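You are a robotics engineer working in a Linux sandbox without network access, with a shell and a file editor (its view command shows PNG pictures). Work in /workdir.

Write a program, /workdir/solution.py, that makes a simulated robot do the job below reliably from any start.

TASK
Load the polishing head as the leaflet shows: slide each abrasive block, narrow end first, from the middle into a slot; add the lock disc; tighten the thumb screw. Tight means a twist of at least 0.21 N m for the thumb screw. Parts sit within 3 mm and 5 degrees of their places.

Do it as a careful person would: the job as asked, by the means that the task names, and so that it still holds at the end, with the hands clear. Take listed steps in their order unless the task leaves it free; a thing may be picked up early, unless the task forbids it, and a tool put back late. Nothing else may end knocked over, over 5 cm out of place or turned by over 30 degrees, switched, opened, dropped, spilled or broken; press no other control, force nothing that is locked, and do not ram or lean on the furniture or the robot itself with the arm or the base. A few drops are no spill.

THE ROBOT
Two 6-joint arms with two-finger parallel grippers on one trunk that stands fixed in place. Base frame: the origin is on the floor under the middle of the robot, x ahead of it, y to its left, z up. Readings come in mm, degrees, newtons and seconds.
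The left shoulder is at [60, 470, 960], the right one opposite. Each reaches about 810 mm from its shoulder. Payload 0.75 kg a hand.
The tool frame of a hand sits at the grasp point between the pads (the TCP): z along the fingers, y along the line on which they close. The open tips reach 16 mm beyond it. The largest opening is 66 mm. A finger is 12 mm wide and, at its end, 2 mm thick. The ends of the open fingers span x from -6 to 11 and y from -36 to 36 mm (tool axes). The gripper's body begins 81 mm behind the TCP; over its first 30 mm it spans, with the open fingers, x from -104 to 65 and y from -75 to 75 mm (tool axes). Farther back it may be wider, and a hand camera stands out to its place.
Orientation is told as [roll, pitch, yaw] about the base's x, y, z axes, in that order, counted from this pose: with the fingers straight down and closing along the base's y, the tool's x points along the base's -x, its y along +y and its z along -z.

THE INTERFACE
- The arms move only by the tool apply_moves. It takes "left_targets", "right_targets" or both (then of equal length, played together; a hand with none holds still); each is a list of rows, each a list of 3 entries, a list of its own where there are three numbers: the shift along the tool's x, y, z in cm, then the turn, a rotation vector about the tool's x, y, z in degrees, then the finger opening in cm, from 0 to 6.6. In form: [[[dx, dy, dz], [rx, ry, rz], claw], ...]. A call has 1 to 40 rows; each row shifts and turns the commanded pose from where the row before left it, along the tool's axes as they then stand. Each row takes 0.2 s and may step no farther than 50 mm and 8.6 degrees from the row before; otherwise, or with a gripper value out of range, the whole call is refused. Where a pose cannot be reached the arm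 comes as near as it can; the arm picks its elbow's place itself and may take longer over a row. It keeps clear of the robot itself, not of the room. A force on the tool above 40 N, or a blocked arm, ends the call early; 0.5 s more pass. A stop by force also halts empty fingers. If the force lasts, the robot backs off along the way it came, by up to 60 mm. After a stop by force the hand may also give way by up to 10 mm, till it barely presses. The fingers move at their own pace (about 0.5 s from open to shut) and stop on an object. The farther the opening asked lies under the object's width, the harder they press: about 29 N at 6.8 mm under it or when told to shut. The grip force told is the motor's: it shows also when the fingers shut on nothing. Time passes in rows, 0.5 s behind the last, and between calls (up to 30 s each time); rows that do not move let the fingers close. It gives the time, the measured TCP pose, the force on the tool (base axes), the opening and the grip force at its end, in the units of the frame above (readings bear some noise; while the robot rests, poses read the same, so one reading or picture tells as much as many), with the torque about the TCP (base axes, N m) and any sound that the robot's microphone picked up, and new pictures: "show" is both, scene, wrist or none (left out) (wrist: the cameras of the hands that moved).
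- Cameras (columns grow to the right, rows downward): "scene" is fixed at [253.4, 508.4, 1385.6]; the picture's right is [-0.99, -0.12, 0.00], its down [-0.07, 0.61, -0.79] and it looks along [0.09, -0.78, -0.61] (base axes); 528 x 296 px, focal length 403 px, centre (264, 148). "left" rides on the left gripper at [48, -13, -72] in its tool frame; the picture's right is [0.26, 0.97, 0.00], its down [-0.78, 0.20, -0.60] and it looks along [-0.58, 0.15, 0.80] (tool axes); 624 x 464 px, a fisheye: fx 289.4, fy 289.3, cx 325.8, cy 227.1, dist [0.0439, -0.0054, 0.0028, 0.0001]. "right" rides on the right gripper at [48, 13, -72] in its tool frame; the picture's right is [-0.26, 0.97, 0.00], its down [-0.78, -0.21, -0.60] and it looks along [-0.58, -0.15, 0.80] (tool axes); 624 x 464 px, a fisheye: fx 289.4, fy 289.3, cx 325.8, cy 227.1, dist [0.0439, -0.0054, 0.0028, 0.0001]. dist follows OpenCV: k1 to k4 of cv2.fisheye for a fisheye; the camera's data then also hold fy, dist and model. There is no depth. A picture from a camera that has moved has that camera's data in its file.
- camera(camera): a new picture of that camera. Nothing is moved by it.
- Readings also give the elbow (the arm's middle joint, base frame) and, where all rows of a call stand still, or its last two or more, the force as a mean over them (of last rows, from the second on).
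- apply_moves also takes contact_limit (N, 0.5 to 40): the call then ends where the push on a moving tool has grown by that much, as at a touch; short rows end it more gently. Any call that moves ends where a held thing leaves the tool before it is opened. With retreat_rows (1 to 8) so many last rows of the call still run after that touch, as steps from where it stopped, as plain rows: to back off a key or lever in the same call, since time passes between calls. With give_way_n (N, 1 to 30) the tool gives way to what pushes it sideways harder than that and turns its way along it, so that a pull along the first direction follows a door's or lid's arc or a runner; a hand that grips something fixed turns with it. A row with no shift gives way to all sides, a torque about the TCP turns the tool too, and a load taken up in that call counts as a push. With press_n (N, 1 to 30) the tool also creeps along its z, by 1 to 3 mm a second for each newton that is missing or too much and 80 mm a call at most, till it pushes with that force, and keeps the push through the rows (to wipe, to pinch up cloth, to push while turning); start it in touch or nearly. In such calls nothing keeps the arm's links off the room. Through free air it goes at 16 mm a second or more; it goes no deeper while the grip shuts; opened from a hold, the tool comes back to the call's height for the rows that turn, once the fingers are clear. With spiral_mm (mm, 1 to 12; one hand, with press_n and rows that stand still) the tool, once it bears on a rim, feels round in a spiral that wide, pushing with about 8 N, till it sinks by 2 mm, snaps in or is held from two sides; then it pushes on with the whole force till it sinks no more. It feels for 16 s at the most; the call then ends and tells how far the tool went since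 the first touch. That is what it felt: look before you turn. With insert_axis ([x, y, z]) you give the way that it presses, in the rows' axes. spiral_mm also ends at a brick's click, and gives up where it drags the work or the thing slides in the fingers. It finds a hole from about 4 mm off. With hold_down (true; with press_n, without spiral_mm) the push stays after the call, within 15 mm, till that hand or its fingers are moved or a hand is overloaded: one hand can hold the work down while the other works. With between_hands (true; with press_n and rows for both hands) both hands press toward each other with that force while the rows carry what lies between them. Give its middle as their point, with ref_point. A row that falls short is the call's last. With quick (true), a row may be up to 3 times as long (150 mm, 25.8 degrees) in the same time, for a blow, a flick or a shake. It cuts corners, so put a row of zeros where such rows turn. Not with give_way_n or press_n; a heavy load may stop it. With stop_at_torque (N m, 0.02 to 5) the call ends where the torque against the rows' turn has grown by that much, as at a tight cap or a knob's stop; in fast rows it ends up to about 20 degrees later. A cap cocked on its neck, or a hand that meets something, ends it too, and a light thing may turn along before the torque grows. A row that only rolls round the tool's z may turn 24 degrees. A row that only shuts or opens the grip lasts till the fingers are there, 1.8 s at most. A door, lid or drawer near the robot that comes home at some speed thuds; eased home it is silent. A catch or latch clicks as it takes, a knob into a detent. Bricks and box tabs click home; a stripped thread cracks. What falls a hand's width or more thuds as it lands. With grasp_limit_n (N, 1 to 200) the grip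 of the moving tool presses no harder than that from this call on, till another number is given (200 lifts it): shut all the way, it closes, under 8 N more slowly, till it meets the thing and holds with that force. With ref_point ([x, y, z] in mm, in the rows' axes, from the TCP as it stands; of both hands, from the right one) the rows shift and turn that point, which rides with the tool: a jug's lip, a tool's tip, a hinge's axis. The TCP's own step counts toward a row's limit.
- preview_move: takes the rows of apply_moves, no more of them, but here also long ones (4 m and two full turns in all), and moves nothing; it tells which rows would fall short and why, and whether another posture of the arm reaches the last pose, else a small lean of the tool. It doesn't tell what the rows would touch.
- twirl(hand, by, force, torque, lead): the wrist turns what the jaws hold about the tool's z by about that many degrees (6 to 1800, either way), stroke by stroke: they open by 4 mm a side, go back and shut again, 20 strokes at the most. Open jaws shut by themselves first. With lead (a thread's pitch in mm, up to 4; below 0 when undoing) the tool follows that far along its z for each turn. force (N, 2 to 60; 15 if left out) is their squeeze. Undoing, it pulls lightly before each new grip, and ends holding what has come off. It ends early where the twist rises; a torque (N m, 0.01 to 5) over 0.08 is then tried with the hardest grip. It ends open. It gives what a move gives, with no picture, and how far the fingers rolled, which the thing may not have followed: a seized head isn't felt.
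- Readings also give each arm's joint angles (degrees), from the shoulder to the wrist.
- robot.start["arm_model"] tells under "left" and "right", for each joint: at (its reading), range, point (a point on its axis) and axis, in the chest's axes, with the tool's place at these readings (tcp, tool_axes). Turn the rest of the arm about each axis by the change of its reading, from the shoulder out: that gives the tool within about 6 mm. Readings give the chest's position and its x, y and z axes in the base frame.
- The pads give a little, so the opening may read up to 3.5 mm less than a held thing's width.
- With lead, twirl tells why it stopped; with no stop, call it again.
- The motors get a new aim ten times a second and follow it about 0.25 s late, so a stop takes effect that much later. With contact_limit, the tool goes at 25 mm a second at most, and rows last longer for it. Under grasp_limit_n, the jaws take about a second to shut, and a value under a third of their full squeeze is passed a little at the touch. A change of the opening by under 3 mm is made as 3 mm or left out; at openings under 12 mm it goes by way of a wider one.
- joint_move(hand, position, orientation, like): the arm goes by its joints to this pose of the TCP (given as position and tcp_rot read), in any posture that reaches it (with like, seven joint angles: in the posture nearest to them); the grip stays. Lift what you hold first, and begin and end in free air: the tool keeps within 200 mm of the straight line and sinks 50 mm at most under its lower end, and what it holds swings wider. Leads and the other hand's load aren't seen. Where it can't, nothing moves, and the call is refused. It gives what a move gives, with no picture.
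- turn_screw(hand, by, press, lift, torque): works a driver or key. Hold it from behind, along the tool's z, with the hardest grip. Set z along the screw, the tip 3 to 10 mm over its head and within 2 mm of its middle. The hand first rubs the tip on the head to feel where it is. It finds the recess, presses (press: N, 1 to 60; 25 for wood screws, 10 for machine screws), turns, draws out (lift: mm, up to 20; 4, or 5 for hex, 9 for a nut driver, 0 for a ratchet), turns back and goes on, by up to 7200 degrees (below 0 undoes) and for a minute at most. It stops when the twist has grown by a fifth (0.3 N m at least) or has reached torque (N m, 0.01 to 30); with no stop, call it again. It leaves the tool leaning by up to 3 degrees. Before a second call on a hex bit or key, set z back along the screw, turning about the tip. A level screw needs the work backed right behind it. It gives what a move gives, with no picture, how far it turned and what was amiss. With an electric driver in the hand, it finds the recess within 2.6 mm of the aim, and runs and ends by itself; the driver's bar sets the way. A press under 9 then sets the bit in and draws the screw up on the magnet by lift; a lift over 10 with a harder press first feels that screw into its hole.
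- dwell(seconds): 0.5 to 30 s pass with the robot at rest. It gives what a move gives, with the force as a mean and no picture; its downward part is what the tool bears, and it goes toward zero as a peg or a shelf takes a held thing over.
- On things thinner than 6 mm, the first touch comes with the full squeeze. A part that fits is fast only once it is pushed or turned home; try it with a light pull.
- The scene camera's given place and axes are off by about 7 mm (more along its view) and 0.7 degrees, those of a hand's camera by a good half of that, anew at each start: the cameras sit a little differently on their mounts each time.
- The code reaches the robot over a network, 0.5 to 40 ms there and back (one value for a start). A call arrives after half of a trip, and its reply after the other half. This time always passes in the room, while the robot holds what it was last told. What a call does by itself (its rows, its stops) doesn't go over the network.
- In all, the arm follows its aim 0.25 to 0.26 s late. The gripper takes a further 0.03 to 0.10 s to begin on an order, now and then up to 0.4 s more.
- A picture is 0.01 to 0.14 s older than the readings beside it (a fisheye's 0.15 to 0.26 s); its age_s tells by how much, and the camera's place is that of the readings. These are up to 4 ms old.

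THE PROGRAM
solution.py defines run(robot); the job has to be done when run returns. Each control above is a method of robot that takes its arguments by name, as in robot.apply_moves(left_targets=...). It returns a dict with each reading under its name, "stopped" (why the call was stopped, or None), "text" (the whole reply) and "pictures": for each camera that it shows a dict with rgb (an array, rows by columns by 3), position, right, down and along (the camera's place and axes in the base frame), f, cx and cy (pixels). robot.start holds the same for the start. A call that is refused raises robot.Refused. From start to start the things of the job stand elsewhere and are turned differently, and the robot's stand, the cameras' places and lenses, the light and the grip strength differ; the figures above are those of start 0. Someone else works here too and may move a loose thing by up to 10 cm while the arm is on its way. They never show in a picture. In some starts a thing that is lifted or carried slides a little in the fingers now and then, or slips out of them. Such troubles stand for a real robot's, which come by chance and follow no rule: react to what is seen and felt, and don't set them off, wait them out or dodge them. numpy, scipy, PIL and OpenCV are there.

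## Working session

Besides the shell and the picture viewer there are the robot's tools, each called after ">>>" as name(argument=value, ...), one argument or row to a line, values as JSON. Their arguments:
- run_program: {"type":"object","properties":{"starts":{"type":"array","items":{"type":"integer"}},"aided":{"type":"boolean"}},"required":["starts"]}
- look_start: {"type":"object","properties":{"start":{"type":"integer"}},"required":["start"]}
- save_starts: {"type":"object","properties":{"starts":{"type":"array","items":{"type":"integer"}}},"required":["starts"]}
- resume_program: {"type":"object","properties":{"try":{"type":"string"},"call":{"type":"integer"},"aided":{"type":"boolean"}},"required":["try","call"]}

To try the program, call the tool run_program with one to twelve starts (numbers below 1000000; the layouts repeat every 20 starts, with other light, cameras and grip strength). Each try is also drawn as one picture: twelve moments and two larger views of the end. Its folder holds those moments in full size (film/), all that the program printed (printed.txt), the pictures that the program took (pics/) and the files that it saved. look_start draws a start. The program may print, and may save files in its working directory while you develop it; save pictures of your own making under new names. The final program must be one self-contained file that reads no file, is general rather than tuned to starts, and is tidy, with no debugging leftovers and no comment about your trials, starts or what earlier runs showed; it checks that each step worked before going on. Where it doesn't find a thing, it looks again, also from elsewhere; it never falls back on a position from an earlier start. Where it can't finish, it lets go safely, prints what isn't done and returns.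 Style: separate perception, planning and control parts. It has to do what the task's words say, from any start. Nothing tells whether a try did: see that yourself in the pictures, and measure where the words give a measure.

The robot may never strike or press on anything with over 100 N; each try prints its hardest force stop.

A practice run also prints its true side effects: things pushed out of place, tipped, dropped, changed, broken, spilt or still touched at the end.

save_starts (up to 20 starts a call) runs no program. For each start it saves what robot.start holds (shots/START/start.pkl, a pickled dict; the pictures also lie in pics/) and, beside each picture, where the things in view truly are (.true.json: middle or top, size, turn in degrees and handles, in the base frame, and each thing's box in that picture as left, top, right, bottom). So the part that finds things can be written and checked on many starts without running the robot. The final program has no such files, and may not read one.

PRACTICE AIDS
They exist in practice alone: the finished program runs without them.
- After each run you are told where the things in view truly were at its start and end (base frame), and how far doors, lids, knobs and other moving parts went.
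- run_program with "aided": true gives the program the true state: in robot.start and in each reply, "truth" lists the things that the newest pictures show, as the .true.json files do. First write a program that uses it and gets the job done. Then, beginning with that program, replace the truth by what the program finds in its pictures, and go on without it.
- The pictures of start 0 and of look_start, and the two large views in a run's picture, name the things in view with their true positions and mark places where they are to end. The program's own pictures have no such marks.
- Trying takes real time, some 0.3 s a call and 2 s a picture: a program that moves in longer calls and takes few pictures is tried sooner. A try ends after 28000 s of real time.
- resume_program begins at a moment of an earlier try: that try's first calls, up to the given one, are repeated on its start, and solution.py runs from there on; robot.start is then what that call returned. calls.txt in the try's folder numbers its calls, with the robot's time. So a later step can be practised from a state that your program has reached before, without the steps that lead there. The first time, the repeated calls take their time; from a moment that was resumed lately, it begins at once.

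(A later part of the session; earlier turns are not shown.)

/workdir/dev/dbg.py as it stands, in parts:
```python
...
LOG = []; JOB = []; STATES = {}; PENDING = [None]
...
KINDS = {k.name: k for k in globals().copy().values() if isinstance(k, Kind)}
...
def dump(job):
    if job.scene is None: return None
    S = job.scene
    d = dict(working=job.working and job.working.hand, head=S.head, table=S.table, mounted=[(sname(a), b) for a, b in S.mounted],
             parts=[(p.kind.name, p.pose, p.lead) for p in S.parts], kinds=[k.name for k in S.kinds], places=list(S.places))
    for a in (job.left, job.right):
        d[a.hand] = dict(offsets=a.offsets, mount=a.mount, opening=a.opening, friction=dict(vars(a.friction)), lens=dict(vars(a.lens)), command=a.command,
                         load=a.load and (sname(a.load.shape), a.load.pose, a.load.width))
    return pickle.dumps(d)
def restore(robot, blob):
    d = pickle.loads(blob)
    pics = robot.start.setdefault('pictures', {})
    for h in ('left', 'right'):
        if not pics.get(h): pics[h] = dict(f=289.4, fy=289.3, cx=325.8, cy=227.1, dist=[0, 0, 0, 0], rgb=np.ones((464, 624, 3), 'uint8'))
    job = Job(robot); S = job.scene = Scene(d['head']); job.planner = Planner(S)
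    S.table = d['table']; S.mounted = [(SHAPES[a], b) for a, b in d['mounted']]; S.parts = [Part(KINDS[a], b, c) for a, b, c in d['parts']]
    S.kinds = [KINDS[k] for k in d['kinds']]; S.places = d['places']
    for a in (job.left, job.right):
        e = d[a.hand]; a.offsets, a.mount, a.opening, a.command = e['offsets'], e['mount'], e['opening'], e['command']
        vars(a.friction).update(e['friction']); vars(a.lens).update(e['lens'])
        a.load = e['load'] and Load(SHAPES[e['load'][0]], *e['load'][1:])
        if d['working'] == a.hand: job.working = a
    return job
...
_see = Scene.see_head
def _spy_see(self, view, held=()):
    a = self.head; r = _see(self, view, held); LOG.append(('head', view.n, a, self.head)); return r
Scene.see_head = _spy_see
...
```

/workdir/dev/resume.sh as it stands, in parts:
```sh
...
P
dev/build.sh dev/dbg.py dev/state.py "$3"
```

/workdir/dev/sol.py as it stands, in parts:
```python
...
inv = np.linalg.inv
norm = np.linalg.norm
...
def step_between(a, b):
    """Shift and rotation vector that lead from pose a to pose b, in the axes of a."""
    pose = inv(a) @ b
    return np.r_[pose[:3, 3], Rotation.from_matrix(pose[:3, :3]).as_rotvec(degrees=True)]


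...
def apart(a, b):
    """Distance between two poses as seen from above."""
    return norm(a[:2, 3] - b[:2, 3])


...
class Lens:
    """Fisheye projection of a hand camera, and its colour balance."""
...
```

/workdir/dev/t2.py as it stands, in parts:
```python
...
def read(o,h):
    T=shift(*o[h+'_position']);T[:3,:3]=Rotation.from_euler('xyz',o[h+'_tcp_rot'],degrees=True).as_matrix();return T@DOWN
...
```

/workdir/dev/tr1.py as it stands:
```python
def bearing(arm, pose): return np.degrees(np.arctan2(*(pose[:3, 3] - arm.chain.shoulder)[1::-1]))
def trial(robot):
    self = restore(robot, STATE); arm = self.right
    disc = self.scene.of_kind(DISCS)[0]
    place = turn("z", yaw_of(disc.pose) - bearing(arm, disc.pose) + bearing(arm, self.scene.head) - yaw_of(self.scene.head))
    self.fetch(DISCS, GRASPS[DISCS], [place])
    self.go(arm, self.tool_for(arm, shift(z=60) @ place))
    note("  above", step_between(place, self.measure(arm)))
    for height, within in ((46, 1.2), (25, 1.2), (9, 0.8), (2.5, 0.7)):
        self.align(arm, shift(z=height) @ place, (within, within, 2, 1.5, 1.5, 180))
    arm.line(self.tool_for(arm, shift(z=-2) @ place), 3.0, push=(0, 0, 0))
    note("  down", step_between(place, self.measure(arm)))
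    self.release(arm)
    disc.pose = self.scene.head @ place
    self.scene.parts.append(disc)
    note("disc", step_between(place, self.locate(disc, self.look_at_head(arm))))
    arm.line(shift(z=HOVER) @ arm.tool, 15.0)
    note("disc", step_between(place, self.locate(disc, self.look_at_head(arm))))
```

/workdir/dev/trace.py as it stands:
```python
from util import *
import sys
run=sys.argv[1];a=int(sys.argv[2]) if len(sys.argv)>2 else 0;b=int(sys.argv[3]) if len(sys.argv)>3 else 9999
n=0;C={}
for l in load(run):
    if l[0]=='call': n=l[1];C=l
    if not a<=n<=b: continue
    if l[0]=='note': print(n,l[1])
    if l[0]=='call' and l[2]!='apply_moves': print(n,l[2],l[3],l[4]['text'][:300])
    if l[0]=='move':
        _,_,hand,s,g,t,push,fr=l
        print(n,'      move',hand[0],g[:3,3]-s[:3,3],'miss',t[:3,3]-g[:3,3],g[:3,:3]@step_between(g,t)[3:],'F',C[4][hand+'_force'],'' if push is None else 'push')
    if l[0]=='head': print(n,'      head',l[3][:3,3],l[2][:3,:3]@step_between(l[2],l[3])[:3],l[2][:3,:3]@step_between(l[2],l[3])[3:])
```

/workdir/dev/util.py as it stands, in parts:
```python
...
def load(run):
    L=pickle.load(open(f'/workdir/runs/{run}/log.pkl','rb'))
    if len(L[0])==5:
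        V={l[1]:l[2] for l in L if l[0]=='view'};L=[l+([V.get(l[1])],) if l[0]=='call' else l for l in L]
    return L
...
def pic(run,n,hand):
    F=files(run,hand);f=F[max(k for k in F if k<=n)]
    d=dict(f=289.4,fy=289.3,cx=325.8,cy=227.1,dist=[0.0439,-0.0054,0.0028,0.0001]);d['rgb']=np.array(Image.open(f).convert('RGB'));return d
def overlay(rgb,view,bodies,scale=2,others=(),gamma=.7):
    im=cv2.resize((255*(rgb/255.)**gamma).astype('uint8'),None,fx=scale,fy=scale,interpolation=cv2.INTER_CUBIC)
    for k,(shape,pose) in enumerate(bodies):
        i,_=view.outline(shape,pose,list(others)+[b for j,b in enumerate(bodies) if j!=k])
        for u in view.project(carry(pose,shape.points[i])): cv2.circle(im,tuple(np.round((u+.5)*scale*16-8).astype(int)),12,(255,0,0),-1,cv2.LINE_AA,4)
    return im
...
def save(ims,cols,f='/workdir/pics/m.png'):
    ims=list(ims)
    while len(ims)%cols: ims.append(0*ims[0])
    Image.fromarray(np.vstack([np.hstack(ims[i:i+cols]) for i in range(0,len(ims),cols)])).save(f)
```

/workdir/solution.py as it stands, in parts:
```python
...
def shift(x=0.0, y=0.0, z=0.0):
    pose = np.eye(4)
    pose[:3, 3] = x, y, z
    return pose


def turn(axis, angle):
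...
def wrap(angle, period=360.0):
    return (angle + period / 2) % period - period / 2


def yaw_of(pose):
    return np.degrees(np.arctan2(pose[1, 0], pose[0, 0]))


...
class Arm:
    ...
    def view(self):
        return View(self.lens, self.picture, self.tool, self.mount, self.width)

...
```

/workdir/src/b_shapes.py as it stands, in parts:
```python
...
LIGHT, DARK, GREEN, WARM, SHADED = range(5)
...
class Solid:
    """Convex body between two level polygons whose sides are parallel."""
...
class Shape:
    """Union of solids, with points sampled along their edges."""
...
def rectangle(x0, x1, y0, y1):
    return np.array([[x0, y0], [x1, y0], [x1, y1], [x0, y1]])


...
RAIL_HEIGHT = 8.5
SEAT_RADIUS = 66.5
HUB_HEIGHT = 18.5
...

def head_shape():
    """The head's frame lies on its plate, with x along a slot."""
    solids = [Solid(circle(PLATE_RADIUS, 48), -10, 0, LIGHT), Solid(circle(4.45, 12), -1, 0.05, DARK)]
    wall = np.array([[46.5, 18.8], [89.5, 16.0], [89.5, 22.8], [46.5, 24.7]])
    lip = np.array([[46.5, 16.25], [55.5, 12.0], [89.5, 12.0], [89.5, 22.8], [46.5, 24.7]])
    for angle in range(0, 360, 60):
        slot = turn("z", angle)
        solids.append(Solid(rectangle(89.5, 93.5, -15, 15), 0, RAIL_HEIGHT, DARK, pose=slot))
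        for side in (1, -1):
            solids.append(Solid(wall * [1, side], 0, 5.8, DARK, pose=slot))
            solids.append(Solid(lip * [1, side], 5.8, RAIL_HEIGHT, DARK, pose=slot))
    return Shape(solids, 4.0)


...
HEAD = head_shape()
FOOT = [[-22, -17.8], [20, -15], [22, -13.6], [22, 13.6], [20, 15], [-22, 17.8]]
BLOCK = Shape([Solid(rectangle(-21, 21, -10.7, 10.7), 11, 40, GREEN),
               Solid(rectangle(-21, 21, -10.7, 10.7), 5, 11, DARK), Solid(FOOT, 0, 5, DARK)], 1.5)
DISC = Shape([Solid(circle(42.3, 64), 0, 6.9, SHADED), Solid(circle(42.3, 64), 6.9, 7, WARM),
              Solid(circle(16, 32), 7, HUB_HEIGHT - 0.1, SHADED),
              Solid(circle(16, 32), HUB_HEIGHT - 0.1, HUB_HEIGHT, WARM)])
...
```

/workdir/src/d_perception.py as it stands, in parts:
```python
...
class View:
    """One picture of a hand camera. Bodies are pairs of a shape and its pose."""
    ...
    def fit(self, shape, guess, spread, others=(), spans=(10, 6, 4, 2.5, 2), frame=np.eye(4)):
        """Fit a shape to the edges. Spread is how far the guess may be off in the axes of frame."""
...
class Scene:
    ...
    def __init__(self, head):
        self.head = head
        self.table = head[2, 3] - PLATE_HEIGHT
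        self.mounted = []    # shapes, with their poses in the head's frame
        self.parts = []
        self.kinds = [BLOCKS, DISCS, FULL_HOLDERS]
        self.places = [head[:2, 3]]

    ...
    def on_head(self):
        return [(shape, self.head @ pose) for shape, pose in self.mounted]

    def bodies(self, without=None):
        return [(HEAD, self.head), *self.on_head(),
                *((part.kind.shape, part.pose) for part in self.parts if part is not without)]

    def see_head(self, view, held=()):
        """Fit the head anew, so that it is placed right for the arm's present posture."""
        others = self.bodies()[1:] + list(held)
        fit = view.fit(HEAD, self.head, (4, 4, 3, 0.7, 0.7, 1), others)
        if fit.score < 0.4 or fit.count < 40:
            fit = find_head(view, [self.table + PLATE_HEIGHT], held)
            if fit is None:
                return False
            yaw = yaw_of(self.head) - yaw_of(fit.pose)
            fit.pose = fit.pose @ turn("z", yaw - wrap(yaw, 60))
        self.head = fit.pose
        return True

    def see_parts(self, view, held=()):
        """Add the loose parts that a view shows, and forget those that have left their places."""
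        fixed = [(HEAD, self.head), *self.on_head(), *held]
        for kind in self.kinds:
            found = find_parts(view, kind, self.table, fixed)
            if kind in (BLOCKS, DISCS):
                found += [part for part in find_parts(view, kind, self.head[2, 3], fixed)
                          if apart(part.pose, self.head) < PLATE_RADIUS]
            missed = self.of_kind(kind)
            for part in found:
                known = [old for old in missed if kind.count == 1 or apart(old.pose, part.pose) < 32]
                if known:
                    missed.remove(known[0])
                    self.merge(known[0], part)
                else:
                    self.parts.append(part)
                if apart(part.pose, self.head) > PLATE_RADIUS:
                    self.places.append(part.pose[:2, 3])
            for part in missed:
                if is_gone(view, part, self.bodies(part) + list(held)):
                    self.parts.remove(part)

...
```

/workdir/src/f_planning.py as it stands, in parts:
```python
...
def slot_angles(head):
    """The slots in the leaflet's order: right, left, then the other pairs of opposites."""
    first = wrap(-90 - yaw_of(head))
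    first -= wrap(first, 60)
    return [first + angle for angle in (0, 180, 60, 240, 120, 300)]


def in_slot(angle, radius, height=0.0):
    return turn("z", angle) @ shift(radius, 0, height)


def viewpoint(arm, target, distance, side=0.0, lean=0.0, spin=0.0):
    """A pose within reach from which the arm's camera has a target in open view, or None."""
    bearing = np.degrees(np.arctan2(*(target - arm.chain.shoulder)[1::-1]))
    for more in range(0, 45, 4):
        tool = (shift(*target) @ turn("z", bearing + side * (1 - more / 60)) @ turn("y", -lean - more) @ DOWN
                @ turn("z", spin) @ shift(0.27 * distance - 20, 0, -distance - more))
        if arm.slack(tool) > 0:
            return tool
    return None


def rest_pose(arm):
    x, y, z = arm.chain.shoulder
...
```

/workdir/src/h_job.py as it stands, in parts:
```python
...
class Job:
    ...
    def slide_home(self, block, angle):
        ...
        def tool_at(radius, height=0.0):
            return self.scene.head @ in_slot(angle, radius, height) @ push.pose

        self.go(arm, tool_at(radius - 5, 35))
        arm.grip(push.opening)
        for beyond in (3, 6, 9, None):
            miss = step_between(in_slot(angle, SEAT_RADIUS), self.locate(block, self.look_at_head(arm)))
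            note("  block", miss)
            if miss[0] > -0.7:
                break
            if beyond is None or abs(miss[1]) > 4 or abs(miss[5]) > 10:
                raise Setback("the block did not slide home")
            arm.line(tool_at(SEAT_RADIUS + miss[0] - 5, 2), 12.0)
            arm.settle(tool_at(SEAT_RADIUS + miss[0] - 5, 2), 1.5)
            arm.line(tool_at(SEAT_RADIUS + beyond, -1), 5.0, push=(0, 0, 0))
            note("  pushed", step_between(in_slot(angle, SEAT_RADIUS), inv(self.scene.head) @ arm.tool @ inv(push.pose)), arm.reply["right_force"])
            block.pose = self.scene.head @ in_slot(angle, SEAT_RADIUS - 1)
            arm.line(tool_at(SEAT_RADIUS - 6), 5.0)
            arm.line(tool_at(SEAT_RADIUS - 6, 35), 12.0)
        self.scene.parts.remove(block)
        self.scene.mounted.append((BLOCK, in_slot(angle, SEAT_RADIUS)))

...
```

View /workdir/pics/m.png

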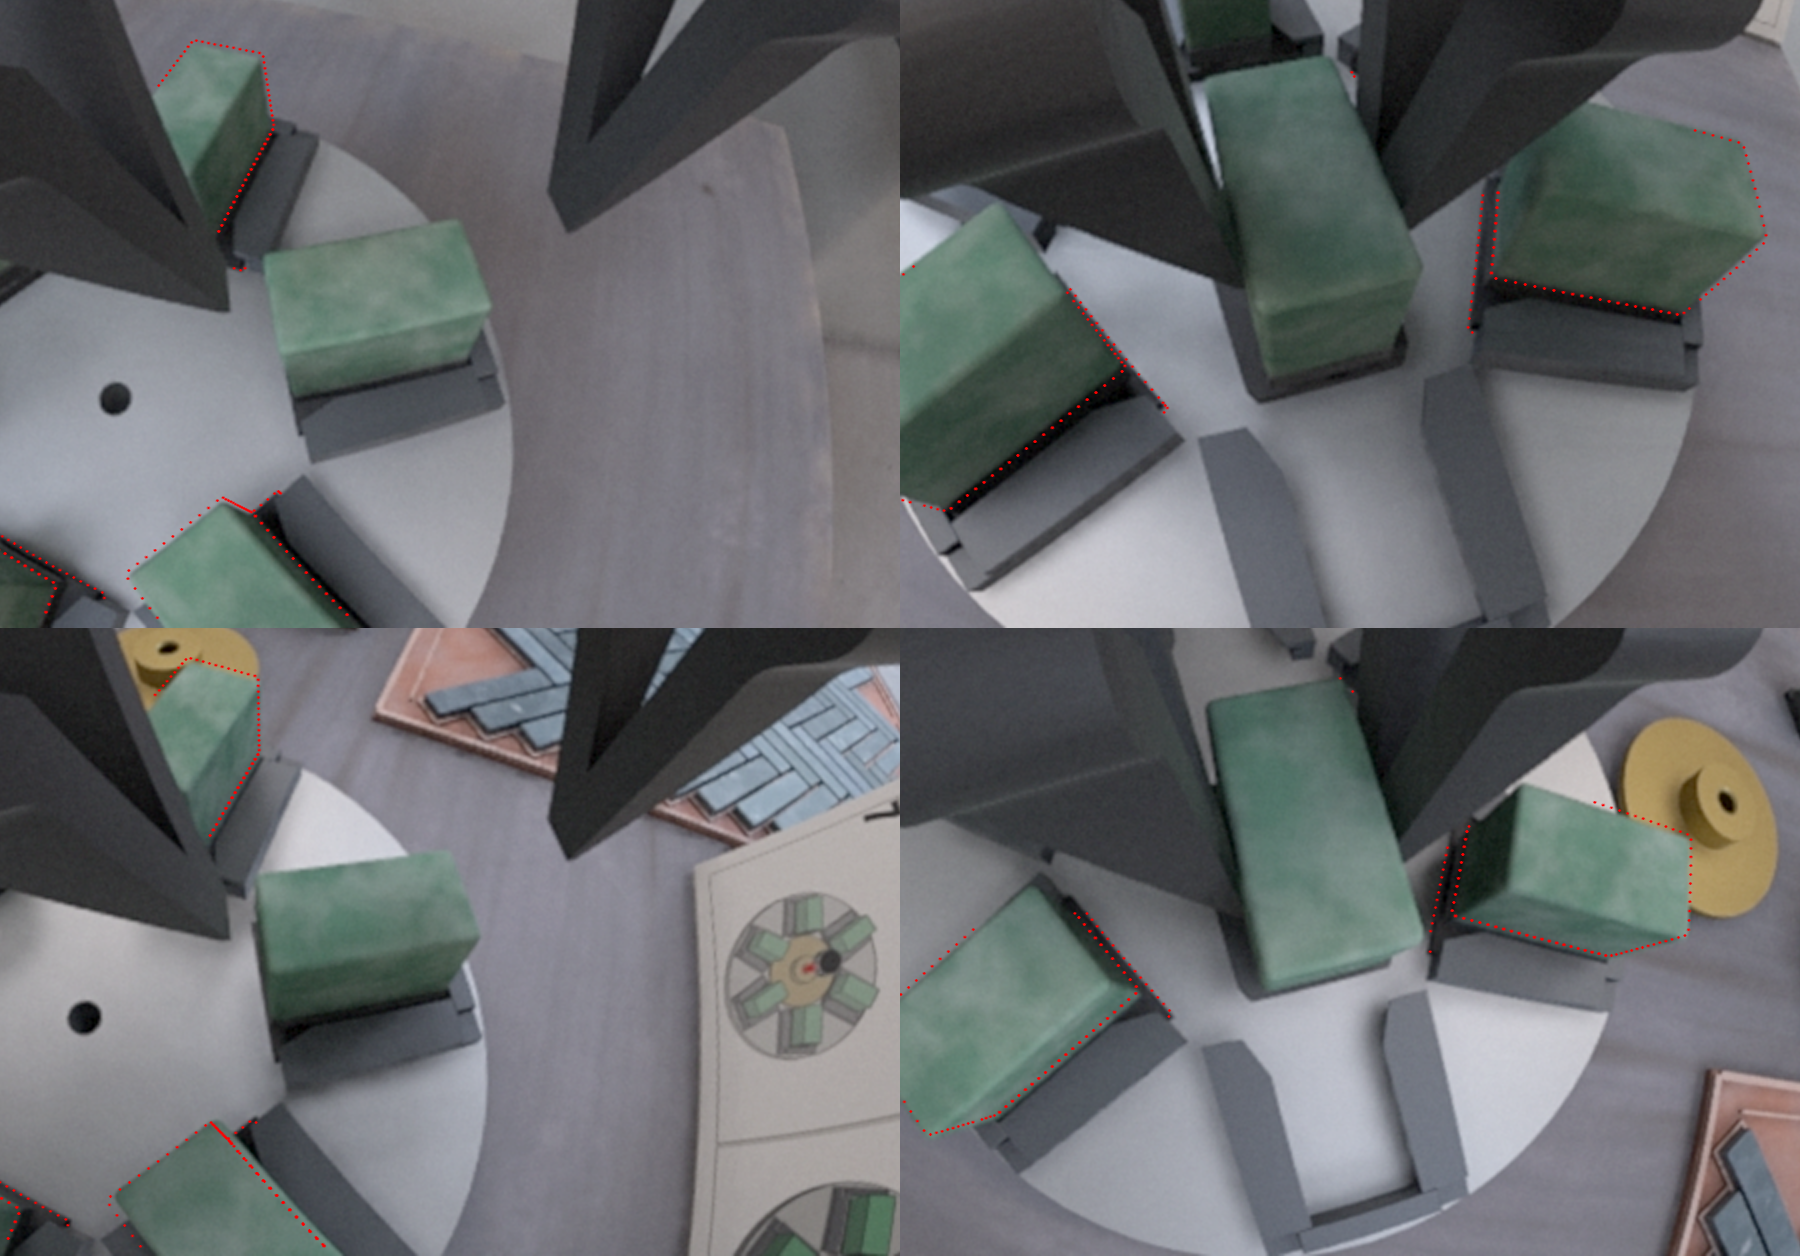

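```bash
cd /workdir; python - <<'E'
p='src/b_shapes.py';s=open(p).read()
s=s.replace("SEAT_RADIUS = 66.5","SEAT_RADIUS = 67.0")
s=s.replace('''def head_shape():
    """The head's frame lies on its plate, with x along a slot."""
''','''def in_slot(angle, radius, height=0.0):
    return turn("z", angle) @ shift(radius, 0, height)


def block_solids(pose=np.eye(4)):
    """A block's narrow end points along x."""
    body = rectangle(-21, 21, -10.7, 10.7)
    foot = [[-22, -17.8], [20, -15], [22, -13.6], [22, 13.6], [20, 15], [-22, 17.8]]
    return [Solid(body, 11, 40, GREEN, pose=pose), Solid(body, 5.3, 11, DARK, pose=pose),
            Solid(foot, 0, 5.3, DARK, pose=pose)]


@lru_cache
def head_shape(filled=()):
    """The head with blocks in the slots at these angles. Its frame lies on its plate, with x along a slot."""
''')
s=s.replace('''    return Shape(solids, 4.0)
''','''    for angle in filled:
        solids += block_solids(in_slot(angle, SEAT_RADIUS))
    return Shape(solids, 4.0)
''')
i=s.index("FOOT = [[");j=s.index("DISC = Shape")
s=s[:i]+"BLOCK = Shape(block_solids(), 1.5)\n"+s[j:]
open(p,'w').write(s)

p='src/f_planning.py';s=open(p).read()
s=s.replace('''def in_slot(angle, radius, height=0.0):
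    return turn("z", angle) @ shift(radius, 0, height)


''','')
s=s.replace('''    first = wrap(-90 - yaw_of(head))
    first -= wrap(first, 60)
    return [first + angle for angle in (0, 180, 60, 240, 120, 300)]''','''    first = 60 * round((-90 - yaw_of(head)) / 60)
    return [(first + angle) % 360 for angle in (0, 180, 60, 240, 120, 300)]''')
open(p,'w').write(s)

p='src/d_perception.py';s=open(p).read()
s=s.replace('''        self.mounted = []    # shapes, with their poses in the head's frame
''','''        self.filled = ()     # angles of the slots with a block
        self.mounted = []    # the disc and the screw, as shapes with their poses in the head's frame
''')
s=s.replace('''        return [(shape, self.head @ pose) for shape, pose in self.mounted]
''','''        return [(head_shape(self.filled), self.head), *((shape, self.head @ pose) for shape, pose in self.mounted)]
''')
s=s.replace('''        return [(HEAD, self.head), *self.on_head(),
                *((part.kind.shape, part.pose) for part in self.parts if part is not without)]''','''        return self.on_head() + [(part.kind.shape, part.pose) for part in self.parts if part is not without]''')
s=s.replace("fit = view.fit(HEAD, self.head, (4, 4, 3, 0.7, 0.7, 1), others)\n        if fit.score < 0.4 or","fit = view.fit(head_shape(self.filled), self.head, (4, 4, 3, 0.7, 0.7, 1), others)\n        if fit.score < 0.3 or")
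s=s.replace("fixed = [(HEAD, self.head), *self.on_head(), *held]","fixed = [*self.on_head(), *held]")
open(p,'w').write(s)

p='src/h_job.py';s=open(p).read()
s=s.replace("self.scene.mounted.append((BLOCK, in_slot(angle, SEAT_RADIUS)))","self.scene.filled += (angle,)").replace("if miss[0] > -0.7:","if miss[0] > -1:")
open(p,'w').write(s)

p='dev/dbg.py';s=open(p).read()
s=s.replace("d = dict(working","d = dict(filled=S.filled, working")
s=s.replace("    S.kinds = [KINDS","""    S.filled = d.get('filled', ())
    if 'filled' not in d: S.filled = tuple(round(yaw_of(b)) % 360 for a, b in S.mounted); S.mounted = []
    S.kinds = [KINDS""")
s=s.replace("""    a = self.head; r = _see(self, view, held); LOG.append(('head', view.n, a, self.head)); return r""",
"""    a = self.head; r = _see(self, view, held); LOG.append(('head', view.n, a, self.head, [f for f in FITS if f[2] > 20][-1:])); return r
FITS = []
_fit = View.fit
def _spy_fit(self, shape, *a, **k):
    f = _fit(self, shape, *a, **k); FITS[:] = [(round(f.score, 2), f.count, len(shape.solids))]; return f
View.fit = _spy_fit""")
open(p,'w').write(s)
E
sed -i "s/l\[2\]\[:3,:3\]@step_between(l\[2\],l\[3\])\[3:\])/l[2][:3,:3]@step_between(l[2],l[3])[3:],l[4:])/" dev/trace.py
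dev/resume.sh 011_start8 228 dev/tr1.py; python -c "import runpy;runpy.run_path('solution.py')"
```

```text
(no output)
```

>>> resume_program(
  try="011_start8",
  call=228,
  aided=true,
)

```text
start 8: the program ran to its end; ended at 547 s after 18 calls; force stops 0; side effects: none; picture: runs/015_start8/film.png
truly, at the start (base frame, mm): abrasive block middle [317.0, 148.0, 740.0], turned -74.0 degrees; abrasive block middle [288.0, 64.0, 740.0], turned 50.0 degrees; abrasive block middle [299.0, -23.0, 740.0], turned 96.0 degrees; abrasive block middle [296.0, -140.0, 740.0], turned 14.0 degrees; abrasive block middle [317.0, -274.0, 740.0], turned -173.0 degrees; abrasive block middle [389.0, -294.0, 740.0], turned 36.0 degrees; lock disc middle [404.0, 53.0, 729.0], turned -91.0 degrees; thumb screw middle [449.0, 155.0, 744.0], turned -92.0 degrees; screw holder middle [449.0, 155.0, 734.0], turned -89.0 degrees; polishing head middle [475.0, -110.0, 746.0], turned -90.0 degrees; laid stone strip middle [553.0, 102.0, 728.0], turned 44.0 degrees; laid stone strip middle [566.0, 154.0, 728.0], turned -46.0 degrees; laid stone strip middle [577.0, 101.0, 728.0], turned 44.0 degrees; laid stone strip middle [555.0, 207.0, 728.0], turned 44.0 degrees; laid stone strip middle [590.0, 153.0, 728.0], turned -46.0 degrees; laid stone strip middle [601.0, 101.0, 728.0], turned 44.0 degrees
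truly, at the end (base frame, mm): abrasive block middle [418.0, -144.0, 784.0], turned -150.0 degrees; abrasive block middle [532.0, -76.0, 784.0], turned 30.0 degrees; abrasive block middle [533.0, -143.0, 784.0], turned -30.0 degrees; abrasive block middle [476.0, -44.0, 784.0], turned 90.0 degrees; abrasive block middle [418.0, -76.0, 784.0], turned 150.0 degrees; abrasive block middle [475.0, -176.0, 784.0], turned -90.0 degrees; lock disc middle [400.0, 48.0, 729.0], turned -91.0 degrees; thumb screw middle [449.0, 155.0, 744.0], turned -92.0 degrees; screw holder middle [449.0, 155.0, 734.0], turned -89.0 degrees; polishing head middle [475.0, -110.0, 746.0], turned -90.0 degrees; laid stone strip middle [577.0, 101.0, 728.0], turned 44.0 degrees; laid stone strip middle [601.0, 101.0, 728.0], turned 44.0 degrees; laid stone strip middle [555.0, 207.0, 728.0], turned 44.0 degrees; laid stone strip middle [624.0, 100.0, 728.0], turned 44.0 degrees; laid stone strip middle [579.0, 206.0, 728.0], turned 44.0 degrees; laid stone strip middle [648.0, 100.0, 728.0], turned 44.0 degrees
0 take right lock disc [415.77  54.92 714.5 ] 0 lead 0.0 spin 30 lean 16 False
5   seen True [-8.46 -2.53  4.6   0.17 -0.17  0.  ] 0.0
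7   seen True [-0.47 -0.05 -0.17  0.   -0.02  0.  ] 0.0
17   shut 31.7 [-0.95  0.02 -0.17 -0.05  0.14 -0.02]
  #18 STOP stopped in row 7 (right hand): the held thing left the tool; the commanded pose is now the measured one
Traceback (most recent call last):
  File "solution.py", line 1429, in run
    try: globals().get('trial', _run)(spy)
         ~~~~~~~~~~~~~~~~~~~~~~~~~~~~^^^^^
  File "solution.py", line 1442, in trial
    self.go(arm, self.tool_for(arm, shift(z=60) @ place))
    ~~~~~~~^^^^^^^^^^^^^^^^^^^^^^^^^^^^^^^^^^^^^^^^^^^^^^
  File "solution.py", line 1091, in go
    arm.follow(leg)
    ~~~~~~~~~~^^^^^
  File "solution.py", line 1407, in _spy_follow
    try: return _follow(self, path, push, **kw)
                ~~~~~~~^^^^^^^^^^^^^^^^^^^^^^^^
  File "solution.py", line 1013, in follow
    self.send(commands, 1, **options)
    ~~~~~~~~~^^^^^^^^^^^^^^^^^^^^^^^^
  File "solution.py", line 989, in send
    raise Setback(f"the {self.hand} arm was stopped: {self.reply['stopped']}")
<run_path>.Setback: the right arm was stopped: stopped in row 7 (right hand): the held thing left the tool; the commanded pose is now the measured one

calls 18 robot time 546.5 cpu 1
```

```bash
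cd /workdir/dev; OMP_NUM_THREADS=1 python trace.py $(ls ../runs | tail -1) 12 | grep -v "^[0-9]* take" | cut -c1-170
```

```text
12       move r [0.64 1.35 2.19] miss [-0.97 -0.1   0.45] [-0.12  0.34  0.01] F [-5.5, -8.6, 1.1] 
13       move r [0.85 0.04 0.2 ] miss [-0.96 -0.14 -0.2 ] [-0.02  0.23  0.12] F [-0.6, -3.1, 0.4] 
14       move r [0.95 0.13 0.23] miss [-0.84 -0.13 -0.13] [-0.06  0.24  0.11] F [-6.1, -10.8, 1.4] 
15       move r [ 0.98  0.2  -0.55] miss [-0.66 -0.88 -0.51] [-0.17  0.17 -0.21] F [-7.6, -12.2, 2.5] 
16       move r [0.7  0.9  0.28] miss [0.87 0.02 0.41] [-0.05 -0.26 -0.01] F [-0.5, 0.3, 0.1] 
17   shut 31.7 [-0.95  0.02 -0.17 -0.05  0.14 -0.02]
18       move r [  0.    -0.   106.92] miss [  0.32  -0.67 -15.27] [-0.23  0.11 -0.25] F [1.1, 0.8, -0.3] 
```

>>> resume_program(
  try="011_start8",
  call=228,
  aided=true,
)

```text
start 8: the program ran to its end; ended at 576 s after 39 calls; force stops 0; side effects: ph lock is still touched; picture: runs/016_start8/film.png
truly, at the start (base frame, mm): abrasive block middle [317.0, 148.0, 740.0], turned -74.0 degrees; abrasive block middle [288.0, 64.0, 740.0], turned 50.0 degrees; abrasive block middle [299.0, -23.0, 740.0], turned 96.0 degrees; abrasive block middle [296.0, -140.0, 740.0], turned 14.0 degrees; abrasive block middle [317.0, -274.0, 740.0], turned -173.0 degrees; abrasive block middle [389.0, -294.0, 740.0], turned 36.0 degrees; lock disc middle [404.0, 53.0, 729.0], turned -91.0 degrees; thumb screw middle [449.0, 155.0, 744.0], turned -92.0 degrees; screw holder middle [449.0, 155.0, 734.0], turned -89.0 degrees; polishing head middle [475.0, -110.0, 746.0], turned -90.0 degrees; laid stone strip middle [553.0, 102.0, 728.0], turned 44.0 degrees; laid stone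 strip middle [566.0, 154.0, 728.0], turned -46.0 degrees; laid stone strip middle [577.0, 101.0, 728.0], turned 44.0 degrees; laid stone strip middle [555.0, 207.0, 728.0], turned 44.0 degrees; laid stone strip middle [590.0, 153.0, 728.0], turned -46.0 degrees; laid stone strip middle [601.0, 101.0, 728.0], turned 44.0 degrees
truly, at the end (base frame, mm): abrasive block middle [418.0, -144.0, 784.0], turned -150.0 degrees; abrasive block middle [532.0, -76.0, 784.0], turned 30.0 degrees; abrasive block middle [533.0, -143.0, 784.0], turned -30.0 degrees; abrasive block middle [476.0, -44.0, 784.0], turned 90.0 degrees; abrasive block middle [418.0, -76.0, 784.0], turned 150.0 degrees; abrasive block middle [475.0, -176.0, 784.0], turned -90.0 degrees; lock disc middle [477.0, -110.0, 781.0], turned -108.0 degrees; thumb screw middle [449.0, 155.0, 744.0], turned -92.0 degrees; polishing head middle [475.0, -110.0, 746.0], turned -90.0 degrees; laid stone strip middle [553.0, 102.0, 728.0], turned 44.0 degrees; laid stone strip middle [577.0, 101.0, 728.0], turned 44.0 degrees; laid stone strip middle [601.0, 101.0, 728.0], turned 44.0 degrees; laid stone strip middle [624.0, 100.0, 728.0], turned 44.0 degrees; screw holder middle [449.0, 155.0, 734.0], turned -89.0 degrees; leaflet middle [759.0, -145.0, 853.0], turned -90.0 degrees; laid stone strip middle [648.0, 100.0, 728.0], turned 44.0 degrees
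0 take right lock disc [415.77  54.92 714.5 ] 0 lead 0.0 spin 30 lean 16 False
5   seen True [-8.47 -2.44  4.62  0.19 -0.2   0.  ] 0.0
7   seen True [-0.47 -0.19 -0.24  0.01  0.03 -0.  ] 0.0
16   shut 31.7 [0.68 1.48 0.57 0.49 0.22 0.1 ]
20   held [-0.86 -0.12 -3.29 -0.23 -0.13 -0.04] 0.61 362 31.7
20   above [-1.31  0.45 61.57 -0.16 -0.5  -0.08]
25   held [-0.04 -0.03  0.15 -0.02 -0.04 -0.1 ] 0.64 354 31.7
25   aligned [ 0.01 -0.54  0.67 -0.32 -0.08 -0.27]
29   held [-0.03 -0.01  0.05  0.11  0.08 -0.13] 0.61 353 31.7
29   aligned [-0.05 -0.07  0.18 -0.03  0.12 -0.39]
Traceback (most recent call last):
  File "solution.py", line 1429, in run
    try: globals().get('trial', _run)(spy)
         ~~~~~~~~~~~~~~~~~~~~~~~~~~~~^^^^^
  File "solution.py", line 1445, in trial
    self.align(arm, shift(z=height) @ place, (within, within, 2, 1.5, 1.5, 180))
    ~~~~~~~~~~^^^^^^^^^^^^^^^^^^^^^^^^^^^^^^^^^^^^^^^^^^^^^^^^^^^^^^^^^^^^^^^^^^
  File "solution.py", line 1265, in align
    miss = step_between(place, self.measure(arm))
                               ~~~~~~~~~~~~^^^^^
  File "solution.py", line 1242, in measure
    view = self.look_at_head(arm)
  File "solution.py", line 1249, in look_at_head
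    raise Setback("the head is not in sight")
<run_path>.Setback: the head is not in sight

calls 39 robot time 575.9 cpu 3
```

```bash
cd /workdir/dev; OMP_NUM_THREADS=1 python trace.py $(ls ../runs | tail -1) 12 | grep -v "^[0-9]* take" | cut -c1-170
```

```text
12       move r [ 0.08 -0.2   1.43] miss [-0.08  0.2  -1.43] [ 0.17 -0.07  0.08] F [1.9, 2.5, -1.5] 
13       move r [ 0.08 -0.2   1.43] miss [-0.16 -0.15 -1.34] [ 0.04 -0.03  0.04] F [-1.1, -4.0, -1.2] 
14       move r [0.22 0.14 1.3 ] miss [-0.21 -0.04 -1.1 ] [ 0.06 -0.02  0.05] F [0.5, -0.6, -1.2] 
15       move r [0.16 0.07 1.13] miss [-0.16  0.03 -1.03] [ 0.07 -0.02  0.05] F [0.5, -1.2, -0.3] 
16   shut 31.7 [0.68 1.48 0.57 0.49 0.22 0.1 ]
17       move r [  0.    0.  107.7] miss [ -3.48  -5.25 -15.66] [-1.69  1.25  0.08] F [1.4, 1.7, -10.4] 
18       move r [  76.79 -156.41   15.66] miss [1.82 0.05 3.41] [ 0.39 -0.4  -0.19] F [10.9, 10.7, -7.7] 
19       move r [-1.82 -0.05 -8.47] miss [0.24 0.3  3.96] [ 0.07 -0.26  0.06] F [-1.7, -1.9, -0.7] 
20       head [ 479.79 -110.55  760.47] [ 0.14 -0.31 -1.13] [0.07 0.22 0.08] ([(0.42, 182, 50)],)
20   held [-0.86 -0.12 -3.29 -0.23 -0.13 -0.04] 0.61 362 31.7
20   above [-1.31  0.45 61.57 -0.16 -0.5  -0.08]
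21       move r [  0.96  -0.84 -15.6 ] miss [-0.24  1.14  2.  ] [ 0.17 -0.2   0.23] F [-1.3, -0.5, -1.0] 
22       move r [ 0.29 -1.02 -2.1 ] miss [-1.19 -1.06  0.29] [-0.27  0.28 -0.16] F [-5.9, -5.6, -1.9] 
23       move r [0.9  1.02 0.28] miss [-0.5  -0.58 -0.18] [-0.13  0.18 -0.03] F [-3.4, -3.1, -5.4] 
24       move r [0.51 0.58 0.16] miss [ 0.01 -0.36 -0.04] [-0.13  0.04 -0.03] F [-2.9, -3.3, -5.4] 
25       head [ 479.99 -110.29  760.46] [ 0.2   0.27 -0.01] [ 0.08 -0.23  0.1 ] ([(0.41, 178, 50)],)
25   held [-0.04 -0.03  0.15 -0.02 -0.04 -0.1 ] 0.64 354 31.7
25   aligned [ 0.01 -0.54  0.67 -0.32 -0.08 -0.27]
26       move r [ -0.18   0.49 -21.67] miss [1.02 0.63 2.16] [-0.12 -0.21 -0.01] F [0.0, -0.3, -0.2] 
27       move r [-0.99 -0.67 -2.19] miss [0.24 0.86 0.48] [ 0.18 -0.09  0.1 ] F [5.7, 5.3, -3.6] 
28       move r [-0.39 -0.81 -0.15] miss [-0.12  0.24 -0.07] [0.06 0.06 0.06] F [-2.3, -2.1, -4.9] 
29       head [ 479.86 -109.96  760.67] [-0.12  0.32  0.2 ] [ 0.09 -0.15  0.29] ([(0.38, 194, 50)],)
29   held [-0.03 -0.01  0.05  0.11  0.08 -0.13] 0.61 353 31.7
29   aligned [-0.05 -0.07  0.18 -0.03  0.12 -0.39]
30       move r [ -0.16   0.11 -16.18] miss [1.17 0.91 1.27] [ 0.08 -0.03 -0.4 ] F [0.7, 0.2, -0.4] 
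31       move r [-1.05 -1.01 -1.25] miss [-0.28 -0.58  0.59] [-0.15  0.27 -0.44] F [2.1, 2.1, -5.7] 
32       move r [ 0.35  0.65 -0.82] miss [0.04 0.76 1.04] [0.05 0.01 0.2 ] F [4.4, 4.3, -3.2] 
33       move r [-0.29 -0.75 -0.6 ] miss [0.19 0.66 0.4 ] [ 0.1  -0.03  0.21] F [4.8, 4.1, -3.7] 
34       move r [-0.2  -0.61 -0.09] miss [0.2  0.64 0.09] [ 0.23 -0.05 -0.17] F [6.0, 3.8, -4.8] 
35       move r [-0.2  -0.64 -0.09] miss [ 0.13 -0.35  0.1 ] [-0.1  -0.02 -0.04] F [0.4, -0.3, -4.6] 
36       move r [-0.25  0.22 -0.05] miss [ 0.25 -0.22  0.05] [-0.05 -0.07 -0.03] F [0.5, -1.1, -5.8] 
37       move r [-0.25  0.22 -0.05] miss [ 0.25 -0.23  0.15] [-0.05 -0.07 -0.03] F [-1.4, -1.0, -5.2] 
38       move r [ 0.05  0.32 -0.86] miss [0.25 0.16 0.58] [-0.03 -0.03 -0.03] F [5.3, 5.4, -3.4] 
39       head [ 479.86 -109.96  760.67] [ 0. -0. -0.] [-0.  0. -0.] ([(0.15, 207, 32)],)
```

```bash
cd /workdir/dev; cat >> util.py <<'E'
def states(run): return pickle.load(open(f'/workdir/runs/{run}/states.pkl','rb'))
def getview(run,n):
    l=[l for l in load(run) if l[0]=='view' and l[1]==n][0]
    _,n,hand,tool,mount,width,reading,truth=l
    ST=states(run);S=pickle.loads(ST[n])
    p=pic(run,n,hand);lens=Lens(p);vars(lens).update(S[hand]['lens'])
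    return p,View(lens,p,tool,mount,width),S,hand
E
cat > t18.py <<'E'
from util import *
run='016_start8'
ims=[]
for n in (25,39):
    p,v,S,hand=getview(run,n)
    held=[(DISC,v.tool@S[hand]['load'][1])]
    M=head_shape(S['filled'])
    f=v.fit(M,S['head'],(4,4,3,.7,.7,1),held);print(f.score,f.count,step_between(S['head'],f.pose))
    g=v.fit(HEAD,S['head'],(4,4,3,.7,.7,1),held+[(BLOCK,S['head']@in_slot(a,67)) for a in S['filled']]);print(g.score,g.count,step_between(S['head'],g.pose))
    ims.append(overlay(p['rgb'],v,[(M,f.pose)]+held,2.5)[::-1,::-1][400:,150:1450])
save(ims,1)
E
OMP_NUM_THREADS=1 python t18.py
```

```text
0.39871296719188015 175 [-0.24 -0.14  0.51 -0.29 -0.17 -0.14]
0.5989291460793911 45 [-0.9   0.53  2.34  0.41 -0.12  0.11]
0.2477643330154441 217 [-0.36  0.11  0.87  0.04 -0.51 -0.14]
0.6305923849271035 53 [-1.09  0.17  1.76  0.34  0.   -0.19]
```

View /workdir/pics/m.png

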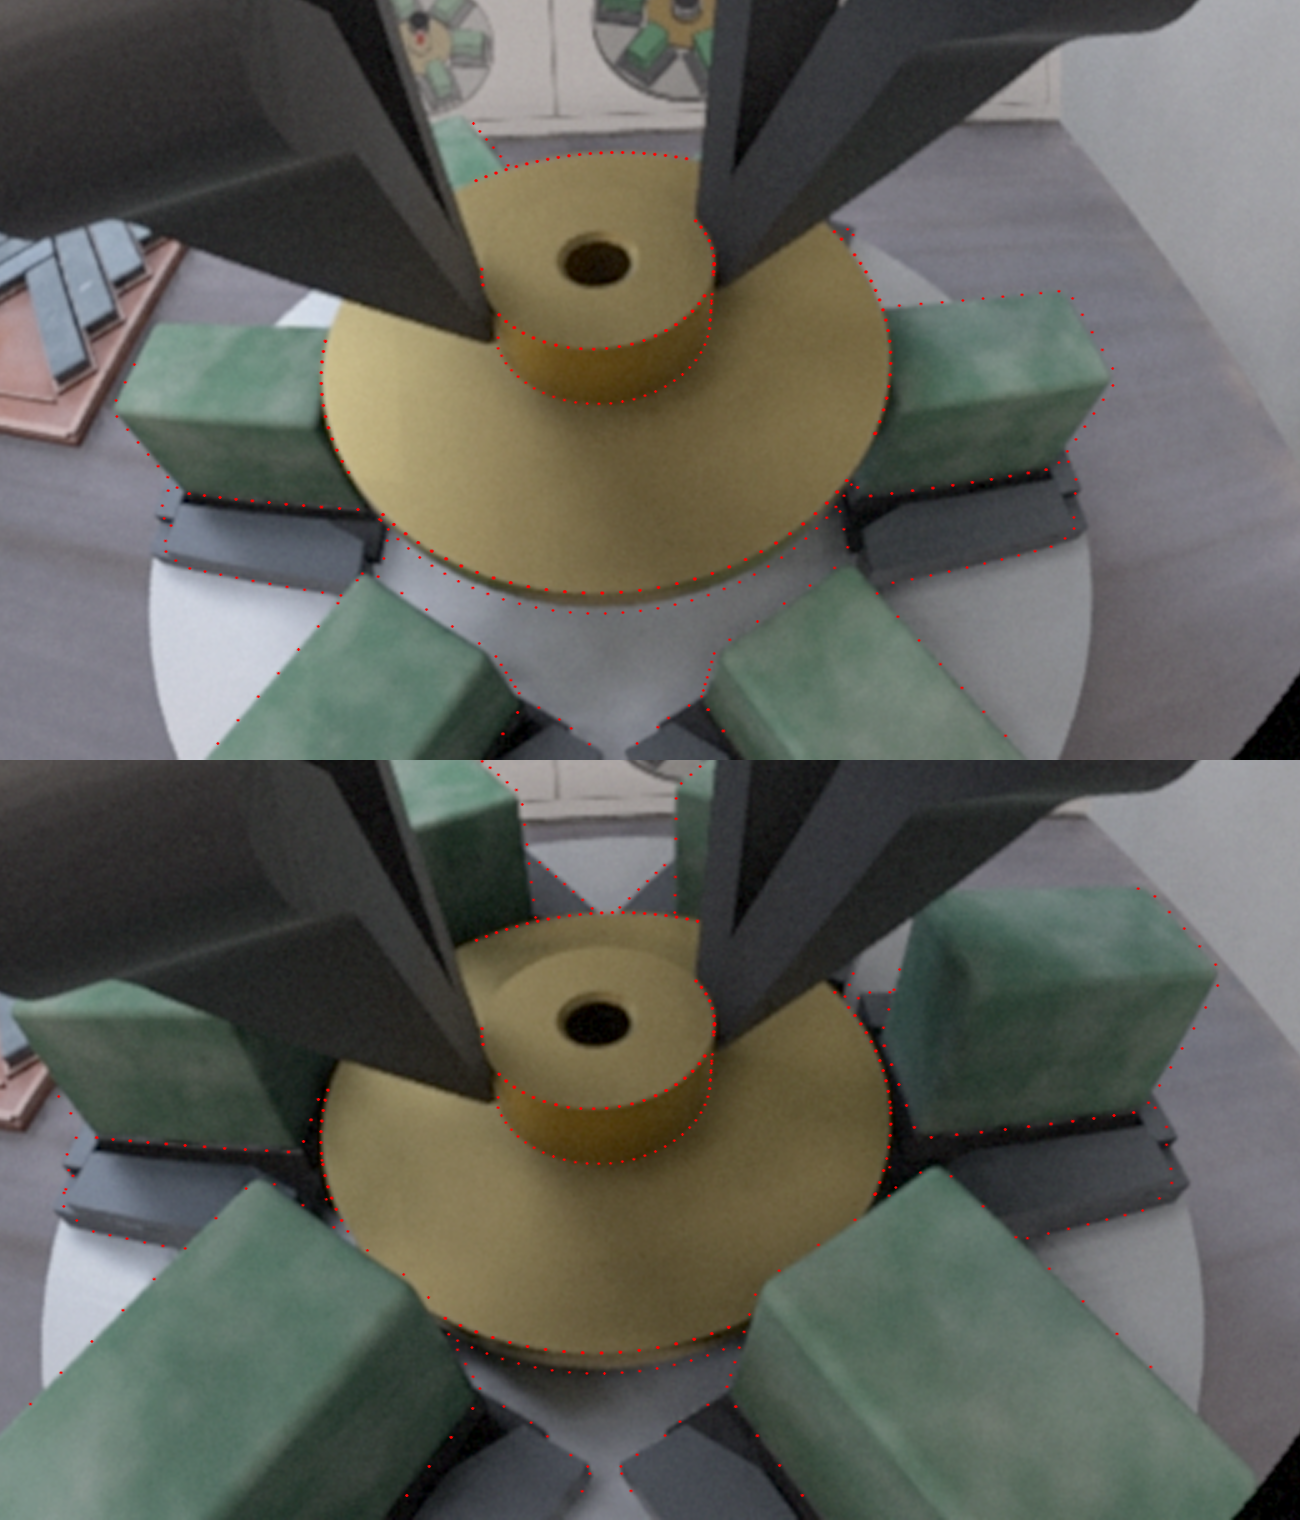

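```bash
cd /workdir/dev; cat > t19.py <<'E'
from util import *
V=[]
for run in ('011_start8','016_start8'):
  L=load(run);ST=states(run)
  for l in L:
    if l[0]=='head':
        n=l[1];p,v,S,hand=getview(run,n)
        if run[:3]=='011': slots=[np.degrees(np.arctan2(m[1,3],m[0,3])) for _,m in S['mounted']]
        else: slots=S['filled']
        H=l[3];B=[(H@in_slot(a,67),'seat') for a in slots]+[(pp,'part') for k,pp,_ in S['parts'] if k.startswith('ab')]
        O=[(HEAD,H)]
        ld=S[hand]['load']
        if ld and ld[0]=='BLOCK': B.append((v.tool@ld[1],'held'))
        if ld and ld[0]=='DISC': O.append((DISC,v.tool@ld[1]))
        for i,(P,tag) in enumerate(B):
            d=norm(P[:3,3]-v.camera[:3,3])
            if d<150:
                oth=O+[(BLOCK,Q) for j,(Q,_) in enumerate(B) if j!=i and apart(P,Q)<120]
                f=v.fit(BLOCK,P,(2,2,1.5,.4,.4,2),oth,(6,4,3,2))
                if f.count>80 and f.score>.25: V.append([v,f.pose,oth,tag,H,p])
print(len(V),[sum(x[3]==t for x in V) for t in ('seat','part','held')])
V=V[::2]
def octa(a,b,c): return [[a,b-c],[a-c,b],[c-a,b],[-a,b-c],[-a,c-b],[c-a,-b],[a-c,-b],[a,c-b]]
def model(x):
    a,b,c,zt,zb,ft,fl,w0,w1,nc,nw,na=x
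    foot=[[-fl,-w0],[fl-nc,-w1],[fl,-w1+.7*nc],[fl,w1-.7*nc],[fl-nc,w1],[-fl,w0]]
    return Shape([Solid(octa(a,b,c),zb,zt-c,GREEN),Solid(octa(a,b,c),zt-c,zt,GREEN,octa(a-c,b-c,.414*c)),Solid(rectangle(-na,na,-nw,nw),ft,zb,DARK),Solid(foot,0,ft,DARK)],1.5)
def score(x,show=False):
    M=model(x);t=[];D={}
    for e in V:
        v,P,oth,tag,H,p=e
        f=v.fit(M,P,(2,2,2,.3,.3,1),oth,(4,2.5,2)[:3 if show else 2]);t.append(f.score)
        if show: e[1]=f.pose;D.setdefault(tag,[]).append([f.score,norm((inv(H)@f.pose)[:2,3]),(inv(H)@f.pose)[2,3]])
    for k in D: print(k,np.mean(D[k],0),np.std(D[k],0))
    return np.mean(t)
x=np.array([21,11,1,40,11,5.3,22,17.8,15,2,10.7,21.]);score(x,True);best=score(x);print(best)
for st in (.5,.25):
  for i in (0,1,2,3,4,5,7,8,9,10,11):
    for sg in (1,-1):
        ok=False
        while True:
            y=x.copy();y[i]+=sg*st
            if y[2]<.2 or y[9]<.2: break
            s=score(y)
            if s>best+5e-4: best,x,ok=s,y,True
            else: break
        if ok: break
    print(i,x,best,flush=True)
  score(x,True);best=score(x)
E
time OMP_NUM_THREADS=1 python t19.py
```

```text
49 [33, 4, 12]
held [ 0.64 19.16 10.16] [0.05 0.99 5.24]
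part [ 0.69 18.47  0.38] [0.04 0.54 0.1 ]
seat [ 0.66 66.96 -0.14] [0.07 0.17 0.81]
0.7210605737228281
0 [21.  11.   1.  40.  11.   5.3 22.  17.8 15.   2.  10.7 21. ] 0.7210605737228281
1 [21.  11.   1.  40.  11.   5.3 22.  17.8 15.   2.  10.7 21. ] 0.7210605737228281
2 [21.  11.   0.5 40.  11.   5.3 22.  17.8 15.   2.  10.7 21. ] 0.7266094709622246
3 [21.  11.   0.5 39.  11.   5.3 22.  17.8 15.   2.  10.7 21. ] 0.7385442440059271
4 [21.  11.   0.5 39.  11.   5.3 22.  17.8 15.   2.  10.7 21. ] 0.7385442440059271
5 [21.  11.   0.5 39.  11.   5.8 22.  17.8 15.   2.  10.7 21. ] 0.7409523484082827
7 [21.  11.   0.5 39.  11.   5.8 22.  17.8 15.   2.  10.7 21. ] 0.7409523484082827
8 [21.  11.   0.5 39.  11.   5.8 22.  17.8 15.   2.  10.7 21. ] 0.7409523484082827
9 [21.  11.   0.5 39.  11.   5.8 22.  17.8 15.   2.  10.7 21. ] 0.7409523484082827
10 [21.  11.   0.5 39.  11.   5.8 22.  17.8 15.   2.  10.7 21. ] 0.7409523484082827
11 [21.  11.   0.5 39.  11.   5.8 22.  17.8 15.   2.  10.7 21.5] 0.74558309683803
held [ 0.69 19.17 10.59] [0.05 1.   5.27]
part [ 0.67 18.41  0.72] [0.05 0.52 0.11]
seat [ 0.67 66.92  0.16] [0.09 0.18 1.02]
0 [21.  11.   0.5 39.  11.   5.8 22.  17.8 15.   2.  10.7 21.5] 0.7485337544124939
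1 [21.  11.   0.5 39.  11.   5.8 22.  17.8 15.   2.  10.7 21.5] 0.7485337544124939
2 [21.  11.   1.  39.  11.   5.8 22.  17.8 15.   2.  10.7 21.5] 0.7583506274070545
3 [21.  11.   1.  39.  11.   5.8 22.  17.8 15.   2.  10.7 21.5] 0.7583506274070545
4 [21.  11.   1.  39.  11.   5.8 22.  17.8 15.   2.  10.7 21.5] 0.7583506274070545
5 [21.   11.    1.   39.   11.    5.55 22.   17.8  15.    2.   10.7  21.5 ] 0.7640475567428149
7 [21.   11.    1.   39.   11.    5.55 22.   17.8  15.    2.   10.7  21.5 ] 0.7640475567428149
8 [21.   11.    1.   39.   11.    5.55 22.   17.8  15.    2.   10.7  21.5 ] 0.7640475567428149
9 [21.   11.    1.   39.   11.    5.55 22.   17.8  15.    2.   10.7  21.5 ] 0.7640475567428149
10 [21.   11.    1.   39.   11.    5.55 22.   17.8  15.    2.   10.7  21.5 ] 0.7640475567428149
11 [21.   11.    1.   39.   11.    5.55 22.   17.8  15.    2.   10.7  21.5 ] 0.7640475567428149
held [ 0.7  19.23 11.09] [0.07 1.05 5.33]
part [ 0.69 18.41  1.45] [0.03 0.52 0.09]
seat [ 0.71 66.9   0.98] [0.08 0.18 0.89]
real	0m22.508s
user	0m22.087s
sys	0m0.188s
```

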